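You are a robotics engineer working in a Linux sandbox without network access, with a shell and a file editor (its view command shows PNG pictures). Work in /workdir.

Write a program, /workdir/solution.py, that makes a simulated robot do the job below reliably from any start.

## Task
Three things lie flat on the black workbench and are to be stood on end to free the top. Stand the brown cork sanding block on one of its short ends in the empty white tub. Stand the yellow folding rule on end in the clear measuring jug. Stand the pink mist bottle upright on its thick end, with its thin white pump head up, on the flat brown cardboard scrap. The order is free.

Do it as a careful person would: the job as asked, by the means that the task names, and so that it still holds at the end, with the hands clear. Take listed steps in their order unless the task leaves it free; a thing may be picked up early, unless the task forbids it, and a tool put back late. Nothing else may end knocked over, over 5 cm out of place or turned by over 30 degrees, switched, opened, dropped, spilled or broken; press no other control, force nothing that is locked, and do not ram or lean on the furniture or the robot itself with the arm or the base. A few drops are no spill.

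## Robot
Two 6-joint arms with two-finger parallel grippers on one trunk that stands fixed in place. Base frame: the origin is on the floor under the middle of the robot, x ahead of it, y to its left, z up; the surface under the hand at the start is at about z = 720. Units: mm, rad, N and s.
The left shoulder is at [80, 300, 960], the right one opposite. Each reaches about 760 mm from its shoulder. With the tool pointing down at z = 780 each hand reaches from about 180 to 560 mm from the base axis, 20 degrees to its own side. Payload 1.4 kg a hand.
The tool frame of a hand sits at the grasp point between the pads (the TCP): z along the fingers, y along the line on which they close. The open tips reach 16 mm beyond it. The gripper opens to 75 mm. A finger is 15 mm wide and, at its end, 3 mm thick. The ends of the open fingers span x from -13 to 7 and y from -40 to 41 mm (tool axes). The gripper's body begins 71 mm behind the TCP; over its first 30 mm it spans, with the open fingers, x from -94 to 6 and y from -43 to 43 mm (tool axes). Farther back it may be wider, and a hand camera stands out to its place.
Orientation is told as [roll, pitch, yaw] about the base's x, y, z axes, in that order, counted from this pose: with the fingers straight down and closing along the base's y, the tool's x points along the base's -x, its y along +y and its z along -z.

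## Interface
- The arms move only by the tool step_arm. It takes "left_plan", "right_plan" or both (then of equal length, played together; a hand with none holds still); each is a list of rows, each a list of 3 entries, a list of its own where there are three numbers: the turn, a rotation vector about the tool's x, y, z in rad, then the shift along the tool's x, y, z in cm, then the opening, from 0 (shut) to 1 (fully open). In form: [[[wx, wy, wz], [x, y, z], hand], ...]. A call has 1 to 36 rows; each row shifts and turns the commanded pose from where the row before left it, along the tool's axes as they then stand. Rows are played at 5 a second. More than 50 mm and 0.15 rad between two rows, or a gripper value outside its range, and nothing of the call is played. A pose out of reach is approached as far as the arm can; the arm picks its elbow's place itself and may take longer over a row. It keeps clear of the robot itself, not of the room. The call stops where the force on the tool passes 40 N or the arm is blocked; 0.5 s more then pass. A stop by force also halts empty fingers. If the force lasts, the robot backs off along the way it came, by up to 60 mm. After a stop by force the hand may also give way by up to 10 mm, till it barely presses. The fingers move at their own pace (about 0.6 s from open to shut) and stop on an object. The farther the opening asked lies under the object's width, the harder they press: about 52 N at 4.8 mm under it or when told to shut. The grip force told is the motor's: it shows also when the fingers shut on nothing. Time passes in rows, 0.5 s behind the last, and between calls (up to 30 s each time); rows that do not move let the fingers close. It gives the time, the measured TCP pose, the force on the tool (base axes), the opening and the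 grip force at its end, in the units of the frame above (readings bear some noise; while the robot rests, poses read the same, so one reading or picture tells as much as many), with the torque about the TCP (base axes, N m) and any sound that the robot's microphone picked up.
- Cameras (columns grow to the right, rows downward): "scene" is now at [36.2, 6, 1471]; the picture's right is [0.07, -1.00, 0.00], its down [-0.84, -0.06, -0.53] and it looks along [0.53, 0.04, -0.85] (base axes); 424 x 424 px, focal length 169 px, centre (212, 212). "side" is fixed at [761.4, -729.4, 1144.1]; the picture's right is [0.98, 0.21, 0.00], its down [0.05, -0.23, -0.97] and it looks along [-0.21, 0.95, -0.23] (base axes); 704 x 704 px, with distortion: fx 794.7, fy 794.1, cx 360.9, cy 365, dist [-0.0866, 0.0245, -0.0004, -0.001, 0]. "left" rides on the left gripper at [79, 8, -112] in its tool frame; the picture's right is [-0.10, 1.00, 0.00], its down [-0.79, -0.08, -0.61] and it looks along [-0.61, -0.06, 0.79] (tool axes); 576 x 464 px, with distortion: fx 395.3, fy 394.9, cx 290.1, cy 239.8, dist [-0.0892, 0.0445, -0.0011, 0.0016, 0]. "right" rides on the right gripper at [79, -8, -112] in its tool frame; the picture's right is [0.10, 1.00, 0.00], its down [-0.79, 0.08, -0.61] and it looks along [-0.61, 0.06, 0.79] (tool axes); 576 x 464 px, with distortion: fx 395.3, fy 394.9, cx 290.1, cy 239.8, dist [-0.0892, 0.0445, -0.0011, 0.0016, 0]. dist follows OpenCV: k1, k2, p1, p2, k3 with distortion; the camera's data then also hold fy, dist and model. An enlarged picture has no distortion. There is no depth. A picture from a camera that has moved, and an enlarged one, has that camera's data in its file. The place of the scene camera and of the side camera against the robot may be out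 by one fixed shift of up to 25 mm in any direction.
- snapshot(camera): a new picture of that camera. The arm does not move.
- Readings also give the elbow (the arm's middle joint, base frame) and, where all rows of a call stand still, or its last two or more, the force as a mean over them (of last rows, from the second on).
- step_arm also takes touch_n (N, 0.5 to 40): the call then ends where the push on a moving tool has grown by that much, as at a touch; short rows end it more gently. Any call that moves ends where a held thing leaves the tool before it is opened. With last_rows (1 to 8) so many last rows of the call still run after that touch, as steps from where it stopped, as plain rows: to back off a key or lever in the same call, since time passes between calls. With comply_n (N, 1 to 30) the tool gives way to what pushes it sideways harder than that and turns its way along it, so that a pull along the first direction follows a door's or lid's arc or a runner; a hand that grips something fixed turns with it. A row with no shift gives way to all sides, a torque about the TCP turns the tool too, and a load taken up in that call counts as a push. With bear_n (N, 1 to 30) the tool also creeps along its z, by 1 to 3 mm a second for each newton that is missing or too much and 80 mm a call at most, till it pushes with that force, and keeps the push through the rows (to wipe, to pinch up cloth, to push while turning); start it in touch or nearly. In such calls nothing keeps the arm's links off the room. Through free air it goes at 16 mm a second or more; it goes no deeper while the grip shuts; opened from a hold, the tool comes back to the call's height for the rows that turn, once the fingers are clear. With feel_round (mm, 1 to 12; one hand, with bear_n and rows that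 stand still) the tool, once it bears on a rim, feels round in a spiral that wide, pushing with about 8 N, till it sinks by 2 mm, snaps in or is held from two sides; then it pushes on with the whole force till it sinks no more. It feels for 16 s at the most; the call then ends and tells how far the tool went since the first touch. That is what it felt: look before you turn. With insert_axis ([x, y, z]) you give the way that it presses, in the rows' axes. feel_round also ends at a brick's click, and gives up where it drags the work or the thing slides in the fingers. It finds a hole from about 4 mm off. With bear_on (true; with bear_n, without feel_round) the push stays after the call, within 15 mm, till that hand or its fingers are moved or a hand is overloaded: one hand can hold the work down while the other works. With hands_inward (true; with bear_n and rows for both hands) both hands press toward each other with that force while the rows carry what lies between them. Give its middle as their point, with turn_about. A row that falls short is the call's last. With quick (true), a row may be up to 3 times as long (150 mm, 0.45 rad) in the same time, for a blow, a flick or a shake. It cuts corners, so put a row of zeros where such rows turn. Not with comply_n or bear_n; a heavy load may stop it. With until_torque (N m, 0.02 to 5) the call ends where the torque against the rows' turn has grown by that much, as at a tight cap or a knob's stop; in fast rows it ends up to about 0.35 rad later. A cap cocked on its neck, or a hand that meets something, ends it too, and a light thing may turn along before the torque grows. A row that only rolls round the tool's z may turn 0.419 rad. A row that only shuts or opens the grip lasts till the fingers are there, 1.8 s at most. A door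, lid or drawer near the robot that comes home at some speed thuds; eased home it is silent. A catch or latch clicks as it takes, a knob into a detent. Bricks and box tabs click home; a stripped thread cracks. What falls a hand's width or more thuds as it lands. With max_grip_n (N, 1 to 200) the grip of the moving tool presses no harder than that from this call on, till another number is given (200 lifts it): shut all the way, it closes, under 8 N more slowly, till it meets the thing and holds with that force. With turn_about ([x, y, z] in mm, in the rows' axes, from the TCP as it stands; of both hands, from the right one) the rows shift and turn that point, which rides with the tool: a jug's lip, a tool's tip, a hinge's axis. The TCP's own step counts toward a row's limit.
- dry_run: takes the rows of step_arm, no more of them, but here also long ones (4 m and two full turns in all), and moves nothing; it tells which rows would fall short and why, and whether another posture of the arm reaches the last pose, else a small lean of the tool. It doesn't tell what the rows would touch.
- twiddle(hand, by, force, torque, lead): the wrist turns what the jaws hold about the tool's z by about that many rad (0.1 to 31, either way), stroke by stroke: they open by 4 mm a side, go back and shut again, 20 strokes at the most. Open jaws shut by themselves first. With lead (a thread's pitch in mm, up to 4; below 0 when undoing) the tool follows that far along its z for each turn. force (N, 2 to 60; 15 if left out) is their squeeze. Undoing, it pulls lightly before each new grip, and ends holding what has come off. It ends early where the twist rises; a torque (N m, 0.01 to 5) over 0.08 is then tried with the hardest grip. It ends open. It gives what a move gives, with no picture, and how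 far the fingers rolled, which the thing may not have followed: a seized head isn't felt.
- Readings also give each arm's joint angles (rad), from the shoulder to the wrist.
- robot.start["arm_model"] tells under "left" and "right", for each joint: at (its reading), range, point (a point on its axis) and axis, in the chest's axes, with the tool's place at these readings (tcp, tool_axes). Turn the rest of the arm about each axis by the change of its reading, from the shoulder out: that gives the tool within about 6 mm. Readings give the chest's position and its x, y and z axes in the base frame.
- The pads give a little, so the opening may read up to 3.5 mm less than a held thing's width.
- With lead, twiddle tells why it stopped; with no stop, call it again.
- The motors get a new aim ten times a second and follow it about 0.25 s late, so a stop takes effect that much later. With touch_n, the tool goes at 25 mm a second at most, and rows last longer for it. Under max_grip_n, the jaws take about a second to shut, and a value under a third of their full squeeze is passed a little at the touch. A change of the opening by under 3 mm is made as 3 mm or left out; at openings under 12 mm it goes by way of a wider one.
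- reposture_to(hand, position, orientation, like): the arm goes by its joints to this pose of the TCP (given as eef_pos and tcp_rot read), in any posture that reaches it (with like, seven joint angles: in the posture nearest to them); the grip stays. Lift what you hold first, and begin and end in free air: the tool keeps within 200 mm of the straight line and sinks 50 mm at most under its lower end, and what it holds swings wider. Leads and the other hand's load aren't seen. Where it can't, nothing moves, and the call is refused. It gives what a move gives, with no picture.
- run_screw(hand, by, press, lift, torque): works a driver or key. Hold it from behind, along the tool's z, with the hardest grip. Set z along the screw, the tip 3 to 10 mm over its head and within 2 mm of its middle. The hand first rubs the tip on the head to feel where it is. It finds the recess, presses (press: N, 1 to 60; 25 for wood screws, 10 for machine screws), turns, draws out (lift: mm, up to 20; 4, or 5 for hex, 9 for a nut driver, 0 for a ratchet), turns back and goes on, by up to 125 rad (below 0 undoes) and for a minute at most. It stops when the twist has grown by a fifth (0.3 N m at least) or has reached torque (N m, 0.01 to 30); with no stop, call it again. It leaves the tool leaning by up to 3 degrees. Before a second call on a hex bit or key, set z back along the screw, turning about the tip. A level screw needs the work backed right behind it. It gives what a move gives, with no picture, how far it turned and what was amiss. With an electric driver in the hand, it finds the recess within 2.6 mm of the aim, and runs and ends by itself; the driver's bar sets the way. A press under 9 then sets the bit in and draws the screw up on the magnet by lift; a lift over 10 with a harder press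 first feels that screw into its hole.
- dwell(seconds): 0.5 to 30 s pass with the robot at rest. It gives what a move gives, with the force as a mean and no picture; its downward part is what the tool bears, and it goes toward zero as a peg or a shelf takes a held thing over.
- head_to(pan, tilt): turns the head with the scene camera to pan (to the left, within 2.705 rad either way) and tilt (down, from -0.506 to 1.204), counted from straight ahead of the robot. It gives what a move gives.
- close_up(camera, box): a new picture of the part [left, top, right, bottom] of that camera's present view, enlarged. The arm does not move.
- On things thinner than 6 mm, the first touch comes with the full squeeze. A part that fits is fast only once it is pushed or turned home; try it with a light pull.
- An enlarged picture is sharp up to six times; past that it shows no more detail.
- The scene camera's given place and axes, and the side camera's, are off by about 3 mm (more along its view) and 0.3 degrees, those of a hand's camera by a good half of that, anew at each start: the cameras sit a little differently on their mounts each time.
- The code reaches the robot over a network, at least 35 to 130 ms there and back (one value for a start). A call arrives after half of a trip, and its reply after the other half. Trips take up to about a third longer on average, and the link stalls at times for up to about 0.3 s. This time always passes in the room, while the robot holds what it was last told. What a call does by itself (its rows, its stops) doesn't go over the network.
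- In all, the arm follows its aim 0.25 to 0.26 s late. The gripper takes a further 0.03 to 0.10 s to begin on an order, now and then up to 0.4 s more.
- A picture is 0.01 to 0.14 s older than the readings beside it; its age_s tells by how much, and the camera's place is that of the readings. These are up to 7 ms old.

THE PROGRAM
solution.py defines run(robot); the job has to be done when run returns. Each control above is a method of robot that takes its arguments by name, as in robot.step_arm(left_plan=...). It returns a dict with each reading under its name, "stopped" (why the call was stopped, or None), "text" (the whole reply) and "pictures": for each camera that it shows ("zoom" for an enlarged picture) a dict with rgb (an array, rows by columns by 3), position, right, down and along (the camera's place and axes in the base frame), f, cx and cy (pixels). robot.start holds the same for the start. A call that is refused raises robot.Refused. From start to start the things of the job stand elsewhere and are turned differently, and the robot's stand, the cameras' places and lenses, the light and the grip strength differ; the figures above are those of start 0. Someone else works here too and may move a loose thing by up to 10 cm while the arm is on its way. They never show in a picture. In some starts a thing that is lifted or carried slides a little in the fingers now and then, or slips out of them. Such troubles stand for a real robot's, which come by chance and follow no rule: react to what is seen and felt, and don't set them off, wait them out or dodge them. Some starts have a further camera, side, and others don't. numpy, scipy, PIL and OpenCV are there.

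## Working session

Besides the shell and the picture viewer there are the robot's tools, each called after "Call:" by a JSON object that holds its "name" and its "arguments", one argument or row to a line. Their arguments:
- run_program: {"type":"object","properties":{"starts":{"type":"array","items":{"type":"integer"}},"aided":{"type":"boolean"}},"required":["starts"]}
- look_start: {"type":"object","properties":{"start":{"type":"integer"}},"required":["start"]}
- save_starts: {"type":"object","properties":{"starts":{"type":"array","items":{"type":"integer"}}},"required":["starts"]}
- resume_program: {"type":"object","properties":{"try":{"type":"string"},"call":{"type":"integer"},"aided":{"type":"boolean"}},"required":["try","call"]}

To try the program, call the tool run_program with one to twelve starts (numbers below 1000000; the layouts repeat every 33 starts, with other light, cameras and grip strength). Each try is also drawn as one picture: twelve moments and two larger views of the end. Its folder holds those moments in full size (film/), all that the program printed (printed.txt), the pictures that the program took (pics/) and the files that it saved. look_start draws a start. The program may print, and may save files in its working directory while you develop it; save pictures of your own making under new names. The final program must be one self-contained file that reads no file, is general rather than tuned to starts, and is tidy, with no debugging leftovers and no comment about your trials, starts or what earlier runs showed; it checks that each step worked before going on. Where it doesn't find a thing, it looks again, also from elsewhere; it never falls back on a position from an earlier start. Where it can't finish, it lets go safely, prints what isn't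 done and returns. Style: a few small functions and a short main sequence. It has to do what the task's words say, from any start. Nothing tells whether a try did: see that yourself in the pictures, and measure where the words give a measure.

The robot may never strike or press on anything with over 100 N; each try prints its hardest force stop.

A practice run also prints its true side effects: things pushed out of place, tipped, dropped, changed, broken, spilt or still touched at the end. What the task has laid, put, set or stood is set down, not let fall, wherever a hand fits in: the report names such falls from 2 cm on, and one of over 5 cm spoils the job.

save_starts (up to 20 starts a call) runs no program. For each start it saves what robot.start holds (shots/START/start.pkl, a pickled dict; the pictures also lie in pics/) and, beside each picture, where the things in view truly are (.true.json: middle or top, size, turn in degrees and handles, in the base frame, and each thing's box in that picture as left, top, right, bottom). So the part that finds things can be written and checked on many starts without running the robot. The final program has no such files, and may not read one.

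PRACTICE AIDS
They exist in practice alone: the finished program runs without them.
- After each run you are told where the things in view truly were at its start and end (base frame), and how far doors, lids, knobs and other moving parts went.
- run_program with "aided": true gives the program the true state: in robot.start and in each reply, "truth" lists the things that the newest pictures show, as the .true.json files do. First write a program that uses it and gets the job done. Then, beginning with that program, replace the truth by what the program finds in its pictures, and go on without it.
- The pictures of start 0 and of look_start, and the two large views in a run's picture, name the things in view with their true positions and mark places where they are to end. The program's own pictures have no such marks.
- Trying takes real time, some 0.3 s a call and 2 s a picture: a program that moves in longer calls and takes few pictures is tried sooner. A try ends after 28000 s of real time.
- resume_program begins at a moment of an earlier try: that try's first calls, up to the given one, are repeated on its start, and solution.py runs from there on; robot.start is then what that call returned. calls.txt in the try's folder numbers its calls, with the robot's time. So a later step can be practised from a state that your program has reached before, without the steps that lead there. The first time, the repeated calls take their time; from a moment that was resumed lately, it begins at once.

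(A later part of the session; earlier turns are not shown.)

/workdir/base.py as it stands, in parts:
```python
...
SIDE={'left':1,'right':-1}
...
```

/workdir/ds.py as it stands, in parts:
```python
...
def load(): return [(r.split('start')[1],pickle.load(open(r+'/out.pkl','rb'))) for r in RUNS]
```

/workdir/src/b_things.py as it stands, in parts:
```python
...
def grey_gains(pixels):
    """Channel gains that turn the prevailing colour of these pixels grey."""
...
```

```bash
cd /workdir; cat src/a_geometry.py src/b_things.py
```

```text
"""Stand the sanding block in the tub, the folding rule in the jug and the mist bottle on the cardboard.

The things are found by fitting their outlines to pictures.  The same fits calibrate the scene camera and
the arms' joint offsets.  A planner picks an arm and a grasp that allow both the pick and the quarter
turn; where there is none, the thing is first laid down again at a handier place.
Lengths are mm, angles rad, poses 4 x 4 matrices in the base frame.
"""
from collections import namedtuple

import cv2
import numpy as np
from scipy.ndimage import distance_transform_edt, map_coordinates
from scipy.spatial.transform import Rotation

rad = np.radians
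X, Y, Z = 0, 1, 2
BENCH = 720.0
JOBS = {'block': 'tub', 'rule': 'jug', 'bottle': 'cardboard'}


class Setback(Exception):
    """A step did not work out."""


# ---------------------------------------------------------------- poses

def shift(x=0.0, y=0.0, z=0.0):
    pose = np.zeros(np.broadcast(x, y, z).shape + (4, 4)) + np.eye(4)
    pose[..., X, 3], pose[..., Y, 3], pose[..., Z, 3] = x, y, z
    return pose


def turn(axis, angle):
    pose = np.zeros(np.shape(angle) + (4, 4)) + np.eye(4)
    i, j = (axis + 1) % 3, (axis + 2) % 3
    pose[..., i, i] = pose[..., j, j] = np.cos(angle)
    pose[..., j, i] = np.sin(angle)
    pose[..., i, j] = -pose[..., j, i]
    return pose


def nudge(six):
    """The pose with this shift and rotation vector."""
    pose = shift(*six[:3])
    pose[:3, :3] = cv2.Rodrigues(np.array(six[3:], float))[0]
    return pose


def difference(start, end):
    """Shift and rotation vector from one pose to another, in the axes of the first."""
    step = np.linalg.inv(start) @ end
    return np.r_[step[:3, 3], Rotation.from_matrix(step[:3, :3]).as_rotvec()]


def apply(pose, points):
    return points @ np.swapaxes(pose[..., :3, :3], -1, -2) + pose[..., None, :3, 3]


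def product(*values):
    return [a.ravel() for a in np.meshgrid(*values, indexing='ij')]


# ---------------------------------------------------------------- the arms
# Joint values: base yaw, rise of the upper arm, elbow bend, wrist pitch, wrist yaw, roll.

SIDE = {'left': 1, 'right': -1}
UPPER_ARM, FOREARM, WRIST = 264.0, 252.2, 74.0
TCP = np.array([44.0, 0.0, 166.3])
LOWEST, HIGHEST = rad([-100, -20, 0, -74, -80, -118]), rad([100, 130, 150, 101, 80, 118])
FRICTION = rad([0.17, 0.68, 0.42, 0.27, 0.32, 0.28])
FULL_OPENING, TIP = 75.0, 16.0

# The robot as balls (x, y, z, radius); a finger's y counts from its pad.
FINGER = np.array([[3, 2, 13, 3], [-2, 2, 13, 3], [4, 3, 0, 4], [-9, 4, 0, 5], [6, 4, -18, 5], [-19, 7, -16, 7],
                   [10, 7, -40, 8], [-36, 10, -38, 10], [10, 9, -62, 10], [-60, 14, -58, 14], [-84, 18, -66, 16]])
PALM = np.array([[x, y, -86, 18] for x in (-10, -78) for y in (-27, 27)])
MOTOR = np.array([[-44, 0, z, 32] for z in (-115, -150, -185)])
HAND_CAMERA = np.array([[15, 0, -114, 10], [50, 0, -114, 12], [93, 0, -114, 22]])
KNUCKLE = np.array([[0, 0, 0, 40], [WRIST, 0, 62, 40]])
LINK = np.array([[x, 0, 15, 45] for x in (-10, 60, 130, 200)])


def shoulder(hand):
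    return np.array([60.0, 300.0 * SIDE[hand], 960.0])


def frames(hand, joints):
    """Poses of upper arm, forearm, wrist and tool."""
    yaw, rise, bend, pitch, swing, roll = np.moveaxis(joints, -1, 0)
    upper = shift(*shoulder(hand)) @ turn(Z, yaw) @ shift(20) @ turn(Y, -rise)
    fore = upper @ shift(UPPER_ARM) @ turn(Y, bend)
    wrist = fore @ shift(FOREARM) @ turn(Y, pitch)
    return upper, fore, wrist, wrist @ shift(WRIST) @ turn(Z, swing) @ turn(Y, np.pi / 2) @ turn(Z, roll) @ shift(*TCP)


def tool_pose(hand, joints):
    return frames(hand, joints)[-1]


def solve_arm(hand, pose):
    """Joint values for a tool pose, and the reach that is left over."""
    centre = pose[..., :3, 3] - pose[..., :3, :3] @ TCP - shoulder(hand)
    yaw = np.arctan2(centre[..., Y], centre[..., X])
    local = turn(Z, -yaw) @ pose
    swing = np.arcsin(np.clip(local[..., Y, Z], -1, 1))
    pitch = np.arctan2(-local[..., Z, Z], local[..., X, Z])
    roll = np.arctan2(local[..., Y, X], local[..., Y, Y])
    out = np.hypot(centre[..., X], centre[..., Y]) - 20 - WRIST * np.cos(pitch)
    up = centre[..., Z] + WRIST * np.sin(pitch)
    span = np.hypot(out, up)
    bend = np.arccos(np.clip((span ** 2 - UPPER_ARM ** 2 - FOREARM ** 2) / (2 * UPPER_ARM * FOREARM), -1, 1))
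    rise = np.arctan2(up, out) + np.arctan2(FOREARM * np.sin(bend), UPPER_ARM + FOREARM * np.cos(bend))
    return np.stack([yaw, rise, bend, pitch + rise - bend, swing, roll], -1), UPPER_ARM + FOREARM - span


def carried(pose, balls):
    centres = apply(pose, balls[:, :3])
    return np.concatenate([centres, np.broadcast_to(balls[:, 3:], centres.shape[:-1] + (1,))], -1)


def arm_parts(hand, joints, opening):
    """The balls of each part of an arm, the fingers first."""
    upper, fore, wrist, tool = frames(hand, joints)
    finger = FINGER + [0, opening / 2, 0, 0]
    on_tool = [finger, finger * [1, -1, 1, 1], PALM, MOTOR, HAND_CAMERA + [0, 5 * SIDE[hand], 0, 0]]
    return [carried(tool, part) for part in on_tool] + [carried(wrist, KNUCKLE), carried(fore, LINK), carried(upper, LINK)]


# ---------------------------------------------------------------- the things
# A box's x runs along its length (the bottle's toward its thick end); a vessel's x points to its handle.

BOXES = {'block': (110, 62, 30), 'rule': (235, 17, 34), 'bottle': (104, 34, 34), 'cardboard': (110, 70, 4)}
CHAMFER = {'block': (1.5, 1.5, 1.5), 'rule': (4, 3, 0.1), 'bottle': (2, 2, 2), 'cardboard': (0.1, 0.1, 0.1)}
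VESSELS = {'tub': (49.5, 55.0, 100.0), 'jug': (50.0, 59.5, 145.0)}  # radius at foot and rim, height
FLOOR = BENCH + 4  # the top of the cardboard and the vessels' bottoms
PUMP_HEAD = np.array([[-62, 0, 0, 12], [-82, 0, 0, 10]])
HANDLE = np.array([[72, 0, 58, 11], [90, 0, 52, 11], [92, 0, 25, 11], [92, 0, -2, 11], [90, 0, -24, 11]])
EXTRAS = {'bottle': PUMP_HEAD, 'jug': HANDLE}
NAMES = ('tub', 'block', 'rule', 'bottle', 'jug', 'cardboard')


class Thing:
    """Its pose is anchor @ nudge(correction) @ rest; while it is held, the tool takes the anchor's place."""

    def __init__(self, name, rolled=False):
        self.name, self.holder, self.anchor, self.rest = name, None, np.eye(4), np.eye(4)
        if name in VESSELS:
            foot, rim, height = VESSELS[name]
            self.size = np.array([2 * rim, 2 * rim, height])
            angle, top = product(rad(np.arange(0, 360, 10)), [0, 1])
            radius = np.where(top, rim, foot)
            self.corners = np.stack([radius * np.cos(angle), radius * np.sin(angle), (top - 0.5) * height], -1)
        else:
            order = [X, Z, Y] if rolled else [X, Y, Z]
            self.size, cut = np.array(BOXES[name], float)[order], np.array(CHAMFER[name])[order]
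            signs = np.stack(product([-1, 1], [-1, 1], [-1, 1]), -1)
            self.corners = np.vstack([signs * (self.size / 2 - cut * (1 - keep)) for keep in np.eye(3)])

    def balls(self):
        """Balls that fill a box-shaped thing."""
        radius = self.size.min() / 2
        spans = [np.linspace(radius - s / 2, s / 2 - radius, int(np.ceil(s / 35 + 0.7)) if s > 2 * radius else 1)
                 for s in self.size]
        return np.vstack([np.stack(product(*spans, [radius + 1]), -1), EXTRAS.get(self.name, np.zeros((0, 4)))])

    def distance(self, points):
        """From points in the thing's own axes to its surface; a vessel is hollow."""
        if self.name in VESSELS:
            foot, rim, height = VESSELS[self.name]
            wall = foot + (rim - foot) * np.clip(points[..., Z] / height + 0.5, 0, 1) - 1
            gap = np.hypot(np.hypot(points[..., X], points[..., Y]) - wall, np.maximum(points[..., Z] - height / 2, 0)) - 1
        else:
            beyond = np.abs(points) - self.size / 2
            gap = np.linalg.norm(np.maximum(beyond, 0), axis=-1) + np.minimum(beyond.max(-1), 0)
        for ball in EXTRAS.get(self.name, ()):
            gap = np.minimum(gap, np.linalg.norm(points - ball[:3], axis=-1) - ball[3])
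        return gap


# ---------------------------------------------------------------- pictures

def grey_gains(pixels):
    """Channel gains that turn the prevailing colour of these pixels grey."""
    pixels = pixels.reshape(-1, 3)
    pixels = pixels[(pixels.min(1) > 15) & (pixels.max(1) < 230)]
    if len(pixels) < 200:
        return np.ones(3)
    return 1 / np.median(pixels / pixels.mean(1, keepdims=True), axis=0)


def sample(image, pixels):
    """Bilinear values of an image; NaN outside it."""
    return map_coordinates(image, np.moveaxis(pixels[..., ::-1] - 0.5, -1, 0), order=1, cval=np.nan)


def between(value, low, high, soft):
    return np.clip(np.minimum(value - low, high - value) / soft + 1, 0, 1)


class View:
    """One picture with its camera and the arms' readings."""

    def __init__(self, camera, picture, gains, joints, openings):
        self.camera, self.picture, self.joints, self.openings = camera, picture, joints, openings
        self.pose = shift(*picture['position'])
        self.pose[:3, :3] = np.array([picture['right'], picture['down'], picture['along']]).T
        self.rgb = cv2.GaussianBlur((picture['rgb'] * gains).astype(np.float32), (0, 0), 0.7)
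        self.shape = self.rgb.shape[:2]
        r, g, b = np.moveaxis(cv2.GaussianBlur(self.rgb, (0, 0), 1.0), -1, 0)
        self.light = (r + g + b) / 3
        self.warm, self.green = (r - b) / (self.light + 15), (g - (r + b) / 2) / (self.light + 15)

    def project(self, pose, points):
        """Pixels of points, seen with the camera at this pose; NaN behind it."""
        local = (points - pose[:3, 3]) @ pose[:3, :3]
        depth = np.where(local[..., Z] > 5, local[..., Z], np.nan)
        x, y = local[..., X] / depth, local[..., Y] / depth
        k1, k2, p1, p2, k3 = self.picture.get('dist', np.zeros(5))
        r2 = np.minimum(x * x + y * y, 1.5)
        gain = 1 + r2 * (k1 + r2 * (k2 + r2 * k3))
        x, y = x * gain + 2 * p1 * x * y + p2 * (r2 + 2 * x * x), y * gain + p1 * (r2 + 2 * y * y) + 2 * p2 * x * y
        return np.stack([self.picture['f'] * x + self.picture['cx'],
                         self.picture.get('fy', self.picture['f']) * y + self.picture['cy']], -1)

    def cover(self, pose, parts, margin):
        """Mask of the pixels that these convex groups of balls take up."""
        mask = np.zeros(self.shape, np.uint8)
        ring = np.stack([np.cos(np.arange(8) * np.pi / 4), np.sin(np.arange(8) * np.pi / 4)], -1)
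        for balls in parts:
            pixels, depth = self.project(pose, balls[:, :3]), (balls[:, :3] - pose[:3, 3]) @ pose[:3, Z]
            if np.isfinite(pixels).all():
                radii = (balls[:, 3] + margin) * self.picture['f'] / depth
                outline = (pixels[:, None] + radii[:, None, None] * ring).reshape(-1, 2)
                cv2.fillConvexPoly(mask, cv2.convexHull(np.clip(outline, -9999, 9999).astype(np.int32)), 1)
        return mask.astype(np.float32)

    def tint(self, name):
        """An image in which the thing stands out from what lies around it by 0.2 or more."""
        warm, green, light = {'block': (1, -0.5, 0.12), 'rule': (0.5, 1, 0.05), 'bottle': (-0.3, -2, 0.3),
                              'cardboard': (0.6, 0.6, 0.45), 'tub': (-0.2, 0, 0.3), 'jug': (-0.3, 0.5, 0.45)}[name]
        return warm * self.warm + green * self.green + light * np.log(self.light + 8)

    def likeness(self, name):
        """How well each pixel's colour suits the thing, from 0 to 1."""
        warm, green, light = {'block': ((0.25, 0.8), (-0.06, 0.07), (45, 255)),
                              'rule': ((0.25, 1.1), (0.13, 0.45), (35, 255)),
                              'bottle': ((-0.2, 0.1), (-0.3, -0.05), (60, 255)),
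                              'cardboard': ((0.07, 0.36), (0.0, 0.09), (10, 140)),
                              'tub': ((-0.15, 0.08), (-0.03, 0.05), (110, 270)),
                              'jug': ((-0.22, 0.05), (-0.07, 0.06), (45, 150))}[name]
        return (between(self.warm, *warm, 0.1) * between(self.green, *green, 0.04)
                * between(np.log(self.light + 1), *np.log(light), 0.4))


def outline_samples(corners, pixels, spacing):
    """Points spread along the silhouette of a convex thing, and the outward directions in the picture."""
    hull = cv2.convexHull(pixels.astype(np.float32), returnPoints=False)[:, 0]
    following = np.roll(hull, -1)
    sides = pixels[following] - pixels[hull]
    lengths = np.linalg.norm(sides, axis=1)
    ends = np.cumsum(lengths)
    along = np.linspace(0, ends[-1], int(np.clip(ends[-1] / spacing, 20, 400)), endpoint=False) + 1e-3
    side = np.searchsorted(ends, along)
    left = ((ends[side] - along) / lengths[side])[:, None]
    normals = sides[side, ::-1] * [1, -1] / lengths[side, None]
    normals *= np.sign(((pixels[hull[side]] - pixels.mean(0)) * normals).sum(1, keepdims=True))
    return corners[hull[side]] * left + corners[following[side]] * (1 - left), normals


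def find_edges(view, tint, pixels, normals, reach):
    """How far along each normal the thing ends in the picture; NaN where it shows no edge."""
    steps = np.arange(-reach - 4, reach + 4.1, 0.5)
    lines = (pixels[:, None, None] + steps[:, None, None] * normals[:, None, None]
             + np.array([-2, 0, 2])[:, None] * (normals[:, ::-1] * [1, -1])[:, None, None])
    profile = sample(tint, lines).mean(-1)
    drop = np.nan_to_num(profile[:, :-8] - profile[:, 8:])
    rough = steps[4:-4][drop.argmax(1)]
    colour = np.stack([sample(view.rgb[..., c], lines).mean(-1) for c in range(3)], -1)
    change = np.nan_to_num(((colour[:, :-4] - colour[:, 4:]) ** 2).sum(-1))
    weight = change ** 2 * (np.abs(steps[2:-2] - rough[:, None] + 0.5) <= 2.5)
    return np.where(drop.max(1) > 0.05, weight @ steps[2:-2] / (weight.sum(1) + 1e-9), np.nan)


def search(view, camera, hidden, thing, area):
    """The (score, x, y, yaw) at which a thing lying within the area best explains the picture."""
    tint, like = view.tint(thing.name), view.likeness(thing.name)
    tint[hidden > 0] = like[hidden > 0] = np.nan
    length, width, height = thing.size
    x, y = product(np.arange(area[0], area[1], 5.0), np.arange(area[2], area[3], 5.0))
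    promising = sample(cv2.blur(np.nan_to_num(like, nan=0.5), (5, 5)),
                       view.project(camera, np.stack([x, y, 0 * x + BENCH + height * 0.7], -1))) > 0.4
    places = shift(x, y, BENCH)[promising][::1 + promising.sum() // 6000]
    if thing.name in VESSELS:
        foot, rim, _ = VESSELS[thing.name]
        normals = turn(Z, rad(np.arange(0, 360, 12)))[:, :3, X]
        low, high, yaws = normals * foot, normals * rim, [0.0]
    else:
        along, side = product(np.linspace(-0.42, 0.42, 2 + int(length / 30)), [-1, 1])
        across, end = product([-0.25, 0.25], [-1, 1])
        low = high = np.r_[np.c_[along, side / 2, 0 * side], np.c_[end / 2, across, 0 * end]] * thing.size
        normals = np.r_[np.c_[0 * side, side, 0 * side], np.c_[end, 0 * end, 0 * end]]
        yaws = np.linspace(0, np.pi, int(length / 5), endpoint=False)
    best = (0.0, 0.0, 0.0, 0.0)
    for yaw in yaws if len(places) else ():
        poses, outward = places @ turn(Z, yaw), apply(turn(Z, yaw), normals)
        facing = ((camera[:3, 3] - apply(poses, low)) * outward).sum(-1, keepdims=True) > 0
        edge = np.where(facing, apply(poses, low), apply(poses, high + [0, 0, height]))
        inner, outer = view.project(camera, edge - 5 * outward), view.project(camera, edge + 5 * outward)
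        evidence = np.clip((sample(tint, inner) - sample(tint, outer)) / 0.2, 0, 1) * (0.3 + 0.7 * sample(like, inner))
        score = np.nansum(evidence, 1) / (0.7 * np.isfinite(evidence).sum(1) + 0.3 * len(normals))
        best = max(best, (score.max(), *places[score.argmax(), :2, 3], yaw))
    return best
```

```bash
cd /workdir; cat src/c_belief.py; cat t_find.py; cat tab.py
```

```text
# ---------------------------------------------------------------- estimation

SCENE_ERROR = np.r_[12, 12, 12, rad([0.3, 0.3, 0.3])]
JOINT_ERROR = rad([0.4, 1.3, 1.8, 2.2, 2.2, 3.0])
JOINT_PLAY = rad([0.35, 0.6, 0.8, 0.9, 0.7, 0.6])  # the part of the joints' error that changes with the posture
LYING = np.r_[12, 12, 0.3, rad([0.1, 0.1, 8])]
STANDING = np.r_[20, 20, 1, rad([10, 10, 30])]
IN_HAND = np.r_[2.5, 0.7, 2.5, rad([0.7, 3, 0.7])]


class Belief:
    """One Gaussian over six numbers for each name."""

    def __init__(self, names):
        self.slots = {name: np.arange(6 * i, 6 * i + 6) for i, name in enumerate(names)}
        self.mean, self.cov = np.zeros(6 * len(names)), np.eye(6 * len(names))

    def __getitem__(self, name):
        return self.mean[self.slots[name]]

    def forget(self, name, spread, keep=0.0):
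        slot = self.slots[name]
        self.mean[slot] *= keep
        self.cov[slot] *= keep
        self.cov[:, slot] *= keep
        self.cov[slot, slot] += (1 - keep ** 2) * spread ** 2

    def loosen(self, name, spread):
        self.cov[self.slots[name], self.slots[name]] += spread ** 2

    def prior(self, names):
        index = np.concatenate([self.slots[name] for name in names])
        return index, self.mean[index], self.cov[np.ix_(index, index)]

    def adopt(self, names, mean, cov):
        """Take over a better estimate for some names; the others follow as far as they are correlated."""
        index, old_mean, old_cov = self.prior(names)
        gain = np.linalg.solve(old_cov, self.cov[index]).T
        self.mean = self.mean + gain @ (mean - old_mean)
        cov = self.cov + gain @ (cov - old_cov) @ gain.T
        self.cov = (cov + cov.T) / 2


def refine(misses, start, mean, cov, noise, tolerance):
    """Robust least squares with a Gaussian prior; gives the estimate and its covariance."""
    information, probes = np.linalg.inv(cov), np.sqrt(np.diag(cov)) * 1e-3
    estimate = start
    for _ in range(2):
        miss = misses(estimate)
        slope = np.stack([(misses(estimate + step) - miss) / step.sum() for step in np.diag(probes)], 1)
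        slope, miss = np.nan_to_num(slope), np.nan_to_num(miss, nan=1e3)
        step = np.zeros_like(estimate)
        for _ in range(4):
            weighted = slope.T / (1 + ((miss + slope @ step) / tolerance) ** 2) / noise ** 2
            total = weighted @ slope + information
            step = -np.linalg.solve(total, weighted @ miss + information @ (estimate - mean))
        estimate = estimate + step
    return estimate, np.linalg.inv(total)


class Model:
    """What is known about the cameras, the arms and the things."""

    def __init__(self):
        self.belief = Belief(['scene', *SIDE, *(hand + ' play' for hand in SIDE), *NAMES])
        self.belief.forget('scene', SCENE_ERROR)
        for hand in SIDE:
            self.belief.forget(hand, JOINT_ERROR)
            self.belief.forget(hand + ' play', JOINT_PLAY)
        self.things, self.joints = {}, {}

    def offset(self, hand, state=None):
        """True joint values minus the readings."""
        state = state or self.belief
        return state[hand] + state[hand + ' play']

    def tool(self, hand, state=None):
        return tool_pose(hand, self.joints[hand] + self.offset(hand, state))

    def pose(self, name, state=None):
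        thing = self.things[name]
        anchor = self.tool(thing.holder, state) if thing.holder else thing.anchor
        return anchor @ nudge((state or self.belief)[name]) @ thing.rest

    def camera(self, view, state=None):
        if view.camera == 'scene':
            return view.pose @ nudge((state or self.belief)['scene'])
        joints = view.joints[view.camera]
        mount = np.linalg.solve(tool_pose(view.camera, joints), view.pose)
        return tool_pose(view.camera, joints + self.offset(view.camera, state)) @ mount

    def put(self, thing, anchor, rest, spread, holder=None):
        thing.anchor, thing.rest, thing.holder = anchor, rest, holder
        self.things[thing.name] = thing
        self.belief.forget(thing.name, spread)

    def hidden(self, view, ignore=()):
        """Mask of the pixels that show the robot or a known thing."""
        parts = []
        for hand in SIDE:
            own = arm_parts(hand, view.joints[hand] + self.offset(hand), view.openings[hand])
            parts += own[:4] if hand == view.camera else own
        for name, thing in self.things.items():
            if name not in ignore:
                parts.append(carried(self.pose(name), np.c_[thing.corners, np.zeros(len(thing.corners))]))
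                parts += [carried(self.pose(name), EXTRAS[name])] if name in EXTRAS else []
        return view.cover(self.camera(view), parts, 5 if view.camera == 'scene' else 2)

    def fit(self, view, name, seen_at=None, ignore=(), above=0.0, reaches=(12, 8, 5, 3)):
        """Fit a thing's outline to a picture, and learn from the fit if it is good."""
        thing, tint = self.things[name], view.tint(name)
        hidden = self.hidden(view, (name, *ignore))
        hands = {view.camera, thing.holder} & set(SIDE)
        names = [name, *hands, *(hand + ' play' for hand in hands)] + ['scene'] * (view.camera == 'scene')
        _, mean, cov = self.belief.prior(names)
        mean, cov = np.r_[mean, 0], np.pad(cov, (0, 1)) + np.diag(np.r_[0 * mean, 0.5])  # last: the edges' bias

        def state(values):
            return dict(zip(names, values[:-1].reshape(-1, 6)))

        def pixels(values, points):
            return view.project(self.camera(view, state(values)), apply(self.pose(name, state(values)), points))

        values = mean
        if seen_at is not None:
            wanted = view.project(self.camera(view), apply(seen_at, thing.corners))
            values, _ = refine(lambda v: (pixels(v, thing.corners) - wanted).ravel(), mean, mean, cov, 5, 100)
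        for reach in reaches:
            corners = pixels(values, thing.corners)
            if not np.isfinite(corners).all():
                return False
            points, normals = outline_samples(thing.corners, corners, 5)
            at, count = pixels(values, points), len(points)
            shown = (sample(hidden, at) == 0) & (sample(hidden, at + 4 * normals) == 0)
            shown &= apply(self.pose(name, state(values)), points)[:, Z] > above
            if shown.sum() < max(12, min(0.25 * count, 45)):
                return False
            found = find_edges(view, tint, at[shown], normals[shown], reach)
            good = np.isfinite(found)
            points, normals = points[shown][good], normals[shown][good]
            edges = at[shown][good] + found[good, None] * normals

            def misses(v):
                return ((pixels(v, points) - edges) * normals).sum(1) + v[-1]

            if good.sum() < 8:
                return False
            values, spread = refine(misses, values, mean, cov, np.sqrt(good.sum() / 15), reach / 3)
        self.quality = (np.abs(misses(values)) < 1.8).sum() / shown.sum()
        self.surprise = (values - mean) @ np.linalg.solve(cov, values - mean)
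        if self.quality < 0.6 or self.surprise > 30:
            return False
        self.belief.adopt(names, values[:-1], spread[:-1, :-1])
        return True

    def face(self, view, name):
        """Turn the bottle or the jug in the model so that its head or handle lies where the picture shows it."""
        thing, pose = self.things[name], self.pose(name)
        yaws = rad([0, 180] if name == 'bottle' else np.arange(0, 360, 6))
        light = np.log(cv2.GaussianBlur(view.rgb[..., 1], (0, 0), 1.5) + 15)

        def brightness(side):
            points = apply(pose @ turn(Z, yaws), EXTRAS[name][:, :3] + [0, side, 0])
            return np.nan_to_num(sample(light, view.project(self.camera(view), points)))

        contrast = brightness(0) - np.maximum(brightness(-17), brightness(17))
        thing.rest = thing.rest @ turn(Z, yaws[np.clip(contrast, -0.1, 0.6 if name == 'jug' else 3).sum(1).argmax()])


import sys,time,pickle,glob
exec(''.join(open(f).read() for f in sorted(glob.glob('src/[abc]_*.py'))))
np.set_printoptions(suppress=True,linewidth=200)
TN={'block':'sanding block','tub':'small tub','rule':'folding rule','jug':'measuring jug','bottle':'mist bottle','cardboard':'cardboard scrap'}
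def rpose(r,h):
    T=shift(*r[h+'_eef_pos']); T[:3,:3]=Rotation.from_euler('xyz',r[h+'_tcp_rot']).as_matrix()@np.diag([-1.,1,-1]); return T
def true(T,n):
    t=T[TN[n]]; yaw=rad(t['yaw']+(90 if n=='bottle' else 0)); c=np.array(t['centre'][:2])+{'jug':-15,'bottle':2}.get(n,0)*np.array([np.cos(yaw),np.sin(yaw)]); return c,yaw
def report(m,T):
    s=''
    for n in NAMES:
        if n in m.things:
            P=m.pose(n); c,yaw=true(T,n); k=360 if n in('jug','bottle') else 180
            s+=' %s %s %s'%(n[:3],(P[:2,3]-c).round(1),'' if n=='tub' else round((np.degrees(np.arctan2(P[1,0],P[0,0])-yaw)+k/2)%k-k/2,1))
    return s
def draw(m,v):
    im=v.picture['rgb'].copy()
    for n,t in m.things.items():
        uv=v.project(m.camera(v),apply(m.pose(n),t.corners))
        if np.isfinite(uv).all(): cv2.polylines(im,[cv2.convexHull(((uv-0.5)*16).astype(np.int32))],True,(0,255,0),1,cv2.LINE_AA,4)
    return im
if __name__=='__main__':
 ims=[]
 for run in sorted(glob.glob('runs/00[56]_start*')):
    o=pickle.load(open(run+'/out.pkl','rb')); T=o['truth']; m=Model(); t0=time.time()
    J={h:rad([55*SIDE[h],100,115,55,0,0]) for h in SIDE}; O={h:75 for h in SIDE}; m.joints=dict(J)
    g=grey_gains(np.array([p['rgb'][280:,100:330] for p in o['wide']]).astype(float))
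    W=[View('scene',p,g,J,O) for p in o['wide']]; line=run[-7:]+' %s'%g.round(2)
    for n in NAMES:
        th=Thing(n); sc,x,y,yaw=max(search(v,m.camera(v),m.hidden(v),th,(230,900,-420,620)) for v in W)
        m.put(th,shift(x,y,BENCH),turn(Z,yaw)@shift(z=th.size[2]/2),LYING)
        v=View('scene',o['near'][TN[n]],g,J,O); ok=m.fit(v,n,ignore=('cardboard','jug'))
        if n in EXTRAS: m.face(v,n)
        alt=max(search(v,m.camera(v),m.hidden(v),th,(230,900,-420,620)) for v in W)[0] if len(sys.argv)>1 else 0
        line+=' | %s %.2f/%.2f q%.2f%s'%(n[:3],sc,alt,m.quality,'' if ok else ' FAIL')
    print(line); print('    scene',report(m,T))
    line='    '
    for h in SIDE:
      for hh,name,r,pic in [w for w in o['views'] if w[0]==h][:3]:
        J=dict(J); J[h]=solve_arm(h,rpose(r,h))[0]; m.joints=dict(J); m.belief.forget(h+' play',JOINT_PLAY)
        v=View(h,pic,grey_gains(pic['rgb'][400:].astype(float)),J,O); n0=[k for k in TN if TN[k]==name][0]; th=m.things[n0]; P=m.pose(n0)
        sc,x,y,yaw=search(v,m.camera(v),m.hidden(v,NAMES),th,(P[0,3]-60,P[0,3]+60,P[1,3]-60,P[1,3]+60))
        if np.cos(yaw)*P[0,0]+np.sin(yaw)*P[1,0]<0: yaw+=np.pi
        ok=m.fit(v,n0,shift(x,y,P[2,3])@turn(Z,yaw),ignore=NAMES); line+=' %s:%s %.2f q%.2f s%.0f%s'%(h[0],n0[:3],sc,m.quality,m.surprise,'' if ok else ' FAIL')
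        line+=' +'+''.join(n[0] for n in NAMES if n!=n0 and ok and m.fit(v,n))
        if not ok: ims.append(draw(m,v))
        J[h]=rad([55*SIDE[h],100,115,55,0,0])
    print(line); print('    hand ',report(m,T),'%.0fs'%(time.time()-t0))
 if ims:
    while len(ims)%3: ims.append(0*ims[0])
    cv2.imwrite('m.png',np.vstack([np.hstack(ims[k:k+3]) for k in range(0,min(len(ims),6),3)])[:,:,::-1])
import json,pickle,glob,numpy as np
def truth(s):
    T={}
    for f in sorted(glob.glob(f'shots/{s}/pics/*.true.json')):
        for t in json.load(open(f))['things']:
            T.setdefault(t['name'],t)
    return T
if __name__=='__main__':
  for s in range(33):
    d=pickle.load(open(f'shots/{s}/start.pkl','rb'))
    T=truth(s)
    print('---',s,[k for k in d if k in('scene','side','left','right')], d['left_eef_pos'],d['right_eef_pos'],d['head pan, tilt'],d['chest position'])
    for n in ['sanding block','small tub','folding rule','measuring jug','mist bottle','pump head','mist button','cardboard scrap']:
        t=T.get(n)
        if t: print('  ',n,t['centre'],t.get('size'),t.get('yaw'),t.get('tilt'),t.get('foot_top_z'),t.get('handles',''))
        else: print('  ',n,'MISSING')
    print('   others:',[(n,t['centre']) for n,t in T.items() if n not in ['sanding block','small tub','folding rule','measuring jug','mist bottle','pump head','mist button','cardboard scrap']])
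```

View /workdir/start0/pics/000_side.png

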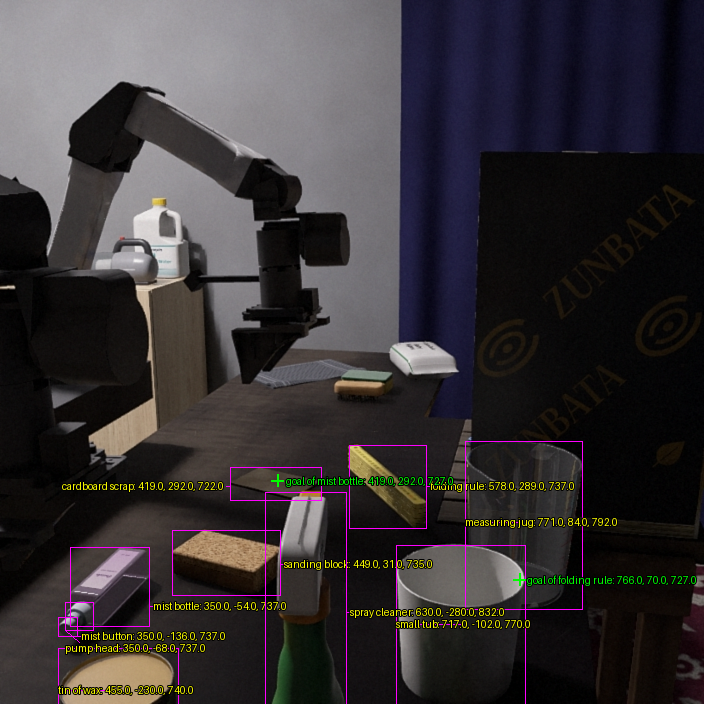

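```bash
cd /workdir; cat base.py e2.py; cat > mw.py <<'E'
import pickle,glob,numpy as np,cv2
ims=[]
for run in sorted(glob.glob('runs/00[56]_start*')):
    o=pickle.load(open(run+'/out.pkl','rb'))
    im=np.hstack([p['rgb'] for p in o['wide']]); im=cv2.resize(im,None,fx=0.6,fy=0.6,interpolation=cv2.INTER_AREA); cv2.putText(im,run[-7:],(5,15),0,0.5,(255,0,0)); ims.append(im)
cv2.imwrite('m.png',np.vstack([np.hstack(ims[k:k+3]) for k in range(0,12,3)])[:,:,::-1])
E
python mw.py
```

```text
import numpy as np, cv2, pickle
from scipy.spatial.transform import Rotation as Rot
L1,L2,L3=264.0,252.2,74.0
OFF=np.array([44.0,0,166.3])
UP=np.array([0,0,1.0]); DOWN=-UP
SIDE={'left':1,'right':-1}
rad=np.radians
def ik(hand,p,R):
    W=p-R@OFF
    d=W-np.array([60,300*SIDE[hand],960.0])
    az=np.arctan2(d[...,1],d[...,0]); r=np.hypot(d[...,0],d[...,1])-20
    e=np.stack([np.cos(az),np.sin(az),0*az],-1); n=np.stack([-np.sin(az),np.cos(az),0*az],-1)
    z=R[...,2]; x=R[...,0]
    wy=np.arcsin(np.clip((z*n).sum(-1),-1,1))
    ph=np.arctan2(-z[...,2],(z*e).sum(-1))
    x0=-np.sin(ph)[...,None]*e+np.cos(ph)[...,None]*DOWN
    y0=np.cross(z,x0)
    roll=np.arctan2((x*y0).sum(-1),(x*x0).sum(-1))
    u=r-L3*np.cos(ph); v=d[...,2]+L3*np.sin(ph)
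    D=np.hypot(u,v)
    bend=np.arccos(np.clip((D*D-L1*L1-L2*L2)/(2*L1*L2),-1,1))
    up=np.arctan2(v,u)+np.arctan2(L2*np.sin(bend),L1+L2*np.cos(bend))
    return np.stack([az,up,bend,ph+up-bend,wy,roll],-1),L1+L2-D
def fk(hand,q):
    az,up,bend,wp,wy,roll=np.moveaxis(np.asarray(q,float)[...,None],-2,0)
    e=np.cos(az)*[1,0,0]+np.sin(az)*[0,1,0]; n=np.cross(UP,e)
    ph=wp-up+bend
    way=lambda a:np.cos(a)*e+np.sin(a)*UP
    W=np.array([60,300*SIDE[hand],960.0])+20*e+L1*way(up)+L2*way(up-bend)+L3*way(-ph)
    z=np.cos(wy)*way(-ph)+np.sin(wy)*n; x0=way(-ph-np.pi/2)
    x=np.cos(roll)*x0+np.sin(roll)*np.cross(z,x0)
    R=np.stack([x,np.cross(z,x),z],-1)
    return W+R@OFF,R
def frame(z,x): return np.stack([x,np.cross(z,x),z],-1)
def pose(r,hand):
    return np.array(r[hand+'_eef_pos'],float),Rot.from_euler('xyz',r[hand+'_tcp_rot']).as_matrix()@np.diag([-1.,1,-1])
def rows(P,R,op):
    return [[Rot.from_matrix(R[i].T@R[i+1]).as_rotvec().tolist(),(R[i].T@(P[i+1]-P[i])/10).tolist(),op] for i in range(len(P)-1)]
def jpath(hand,q0,q1,n=None,mm=35,an=0.13):
    P,R=fk(hand,np.linspace(q0,q1,21))
    if n is None:
        n=int(np.ceil(20*max(np.linalg.norm(np.diff(P,axis=0),axis=1).max()/mm,Rot.from_matrix(R[:-1].transpose(0,2,1)@R[1:]).magnitude().max()/an,0.05)))
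    return fk(hand,np.linspace(q0,q1,n+1))
def project(pic,P):
    c=(np.asarray(P,float)-pic['position'])@np.array([pic['right'],pic['down'],pic['along']]).T
    x,y=c[...,0]/c[...,2],c[...,1]/c[...,2]
    if 'dist' in pic:
        k1,k2,p1,p2,k3=pic['dist']; r2=x*x+y*y; g=1+r2*(k1+r2*(k2+r2*k3))
        x,y=x*g+2*p1*x*y+p2*(r2+2*x*x),y*g+p1*(r2+2*y*y)+2*p2*x*y
    return np.stack([pic['f']*x+pic['cx'],pic.get('fy',pic['f'])*y+pic['cy']],-1)
def window(pic,P,least=71):
    uv=project(pic,P); lo,hi=uv.min(0),uv.max(0); h=max((hi-lo).max(),least)/2
    c=np.clip((lo+hi)/2,h,np.array(pic['rgb'].shape[1::-1])-h)
    return [int(round(v)) for v in (*(c-h),*(c+h))]
def run(robot):
    S={'r':robot.start}; out={'start':robot.start,'views':[],'log':[]}
    def send(h,rw,**k):
        for i in range(0,len(rw),36):
            S['r']=robot.step_arm(**{h+'_plan':rw[i:i+36]},**k)
            if S['r']['stopped']: print('STOP',S['r']['stopped'])
    def goq(h,q1):
        q0,_=ik(h,*pose(S['r'],h)); send(h,rows(*jpath(h,q0,q1),1))
        p,R=fk(h,q1); pm,Rm=pose(S['r'],h)
        out['log'].append((h,q1,dict((k,v) for k,v in S['r'].items() if k.startswith(h))))
    PARK=lambda h:rad([55*SIDE[h],100,115,55,0,0])
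    plans={}
    for h in SIDE:
        q0,_=ik(h,*pose(S['r'],h))
        q1=rad([0,95,105,60,0,0])
        plans[h+'_plan']=rows(*jpath(h,q0,q1,8),1)+rows(*jpath(h,q1,PARK(h),12),1)
    S['r']=robot.step_arm(**plans)
    sc=robot.start['pictures']['scene']
    z=[]
    for y0,y1 in((130,620),(-330,200)):
        b=window(sc,[[x,y,zz] for x,zz in((280,720),(880,880)) for y in(y0,y1)])
        z.append(robot.close_up(camera='scene',box=b))
    T={t['name']:t for r in z for t in r['truth']}
    out['wide']=[r['pictures']['zoom'] for r in z]; out['truth']=T; out['near']={}
    for n in ['sanding block','small tub','folding rule','measuring jug','mist bottle','cardboard scrap']:
        if n in T:
            out['near'][n]=robot.close_up(camera='scene',box=window(sc,[T[n]['centre']]))['pictures']['zoom']
    rng=np.random.default_rng(int(T['sanding block']['centre'][0]))
    tall=[(np.array(T[n]['centre'][:2]),r,zt) for n,r,zt in(('measuring jug',130,900),('small tub',90,850),('spray cleaner',130,990),('hair spray can',100,930)) if n in T]
    body=np.array([[0,0,16],[0,90,-55],[0,-90,-55],[-94,90,-55],[-94,-90,-55],[95,0,-112],[0,40,16],[0,-40,16]])
    def clear(h,q):
        p,R=fk(h,q); pts=p[...,None,:]+body@np.swapaxes(R,-1,-2)
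        ok=(pts[...,2]>800).all(-1)&(pts[...,0]<680).all(-1)
        for c,r,zt in tall: ok&=((np.linalg.norm(pts[...,:2]-c,axis=-1)>r)|(pts[...,2]>zt)).all(-1)
        return ok
    for h in SIDE:
        goq(h,rad([0,95,105,60,0,0])); n=0
        while n<NV:
            name=(['sanding block','folding rule','mist bottle'] if h=='left' else ['sanding block','mist bottle'])[n%(3 if h=='left' else 2)]
            q=rad(rng.uniform([-60,20,20,0,-45,-105],[60,110,130,95,45,105],(200000,6)))
            p,R=fk(h,q); cam=p+R@[79,8*SIDE[h],-112]; d=np.array(T[name]['centre'])-cam; D=np.linalg.norm(d,axis=1)
            look=R@np.array([-0.42,0,0.907])
            good=np.flatnonzero(((d*look).sum(1)/D>0.985)&(D<(290 if n%2 else 380))&(d[:,2]/D<-0.6)&clear(h,q))
            q0,_=ik(h,*pose(S['r'],h))
            good=[i for i in good if clear(h,np.linspace(q0,q[i],12)).all()]
            n+=1
            if not good: continue
            goq(h,q[good[0]])
            pic=robot.snapshot(camera=h)['pictures'][h]
            out['views'].append((h,name,out['log'][-1][2],pic))
        goq(h,rad([0,95,105,60,0,0])); goq(h,PARK(h))
    pickle.dump(out,open('out.pkl','wb'))
NV=3
```

View /workdir/m.png

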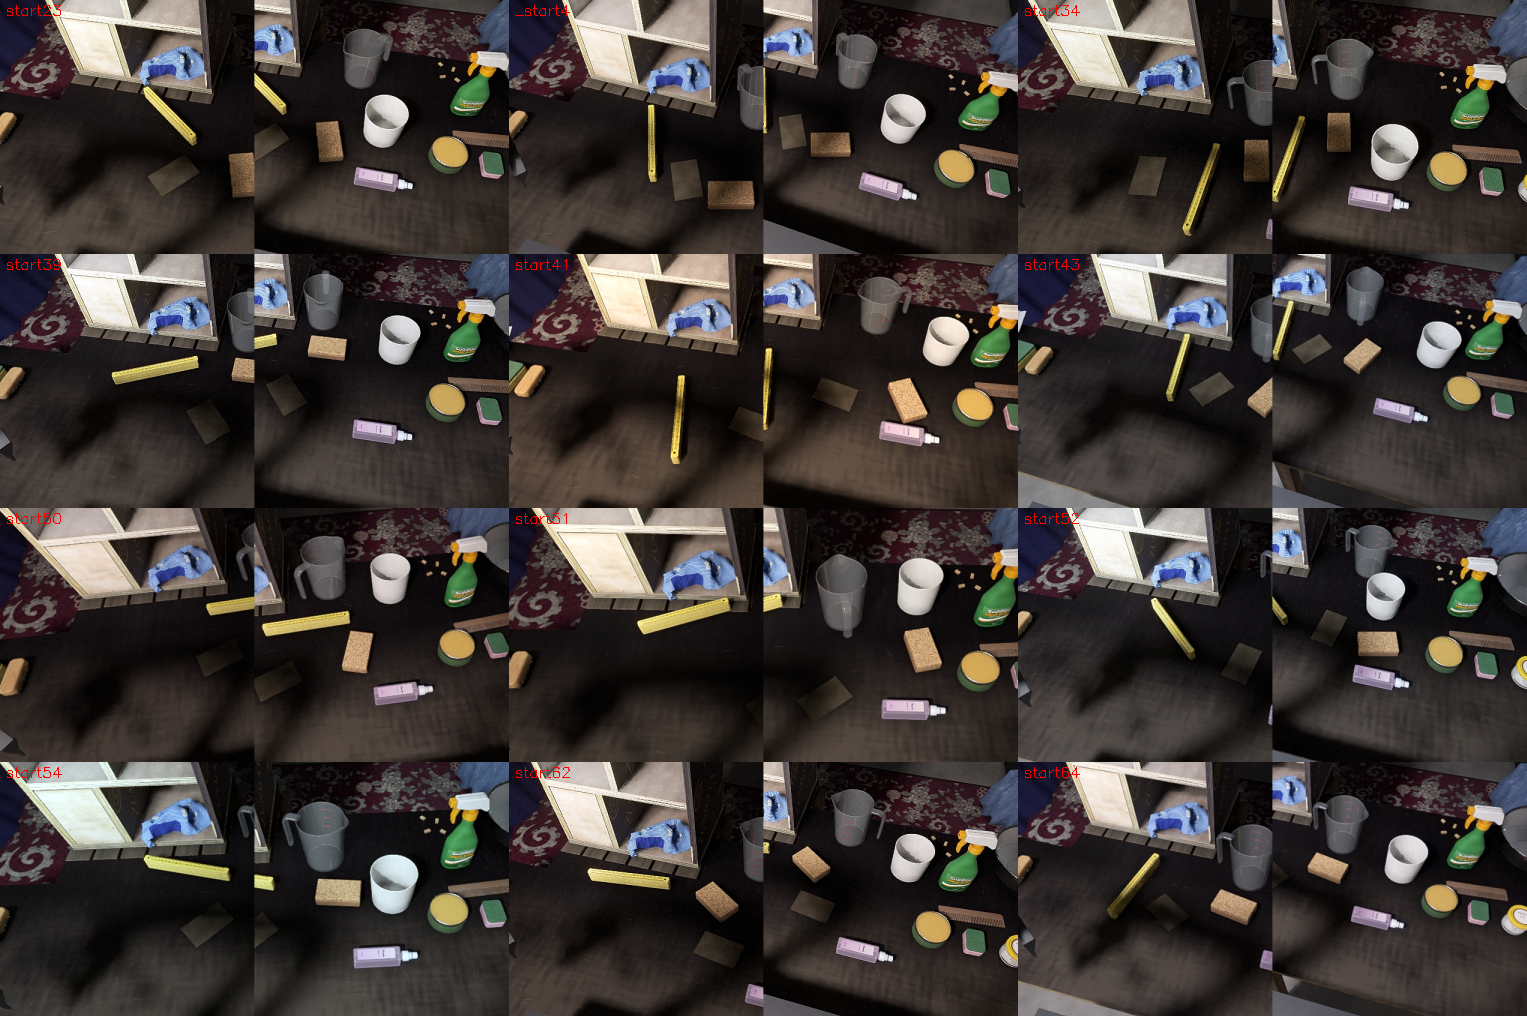

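```bash
cd /workdir; cat > t_col.py <<'E'
from t_find import *
for run in sorted(glob.glob('runs/00[56]_start*')):
    o=pickle.load(open(run+'/out.pkl','rb')); T=o['truth']
    g=grey_gains(np.array([p['rgb'][280:,100:330] for p in o['wide']]).astype(float))
    p=o['wide'][1]['rgb'].astype(float)[30:].reshape(-1,3)
    ch=(p.max(1)-p.min(1))/p.mean(1).clip(1)
    w=p[(p.min(1)>130)&(p.max(1)<245)&(ch<0.25)]
    gw=1/np.median(w/w.mean(1,keepdims=True),0)
    n=o['near']['small tub']['rgb'].astype(float)[150:280,150:280].reshape(-1,3); n=n[(n.min(1)>120)&(n.max(1)<250)]
    gt=1/np.median(n/n.mean(1,keepdims=True),0)
    hs=[]
    for h in SIDE:
        G=np.array([grey_gains(w_[3]['rgb'][400:].astype(float)) for w_ in o['views'] if w_[0]==h])
        hs.append('%s±%s'%(G.mean(0).round(2),G.std(0).round(2)))
    print(run[-7:],'bench',g.round(2),'white',gw.round(2),len(w),'tub',gt.round(2),'ratio',(gt/g).round(2),*hs)
E
python t_col.py
```

```text
start23 bench [0.87 1.02 1.16] white [0.98 1.   1.01] 8713 tub [0.99 1.   1.01] ratio [1.14 0.98 0.88] [0.94 1.02 1.05]±[0.03 0.   0.05] [0.96 1.   1.05]±[0.03 0.   0.04]
_start4 bench [0.86 1.03 1.15] white [0.97 1.01 1.02] 8667 tub [0.97 1.   1.02] ratio [1.13 0.97 0.89] [0.98 1.02 1.  ]±[0.02 0.   0.02] [0.94 1.03 1.04]±[0.03 0.   0.03]
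start34 bench [0.87 1.02 1.15] white [0.98 1.   1.01] 9213 tub [0.99 1.   1.02] ratio [1.13 0.98 0.88] [0.95 1.02 1.04]±[0.01 0.   0.01] [0.93 1.02 1.06]±[0.01 0.   0.01]
start39 bench [0.9  1.02 1.1 ] white [1.   1.01 0.99] 8727 tub [1.   1.   0.99] ratio [1.12 0.98 0.9 ] [1.   1.02 0.98]±[0.01 0.   0.01] [0.95 1.02 1.04]±[0.03 0.   0.04]
start41 bench [0.82 1.03 1.23] white [0.93 1.   1.07] 5430 tub [0.93 1.   1.07] ratio [1.13 0.98 0.87] [0.96 1.01 1.03]±[0. 0. 0.] [0.96 1.   1.04]±[0.01 0.   0.01]
start43 bench [0.93 1.02 1.07] white [1.02 1.01 0.98] 8241 tub [1.02 1.   0.98] ratio [1.1  0.98 0.92] [0.99 1.02 0.99]±[0.01 0.   0.01] [1.   1.02 0.99]±[0.02 0.   0.02]
start50 bench [0.86 1.04 1.15] white [0.97 1.01 1.02] 7645 tub [0.97 1.01 1.02] ratio [1.12 0.98 0.89] [0.97 1.02 1.01]±[0.03 0.   0.03] [0.99 1.03 0.98]±[0. 0. 0.]
start51 bench [0.86 1.02 1.16] white [0.97 1.   1.03] 9249 tub [0.97 1.   1.03] ratio [1.13 0.98 0.89] [0.94 1.02 1.05]±[0.02 0.01 0.02] [0.91 1.02 1.08]±[0.02 0.   0.02]
start52 bench [0.93 1.02 1.06] white [1.01 1.   0.98] 8333 tub [1.02 1.   0.98] ratio [1.09 0.98 0.93] [0.98 1.02 1.  ]±[0.01 0.   0.02] [1.01 1.02 0.97]±[0.04 0.   0.03]
start54 bench [0.95 1.   1.06] white [1.06 0.99 0.96] 9418 tub [1.06 0.98 0.96] ratio [1.12 0.98 0.91] [0.95 1.02 1.04]±[0.02 0.   0.03] [0.97 1.02 1.01]±[0. 0. 0.]
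start62 bench [0.87 1.04 1.13] white [0.97 1.01 1.02] 8953 tub [0.98 1.01 1.01] ratio [1.13 0.97 0.89] [0.95 1.01 1.04]±[0.01 0.   0.01] [0.99 1.01 1.  ]±[0.03 0.   0.03]
start64 bench [0.9  1.03 1.08] white [0.99 1.01 1.  ] 8848 tub [0.99 1.01 1.  ] ratio [1.1  0.98 0.92] [1.06 1.04 0.91]±[0. 0. 0.] [1.01 1.03 0.96]±[0. 0. 0.]
```

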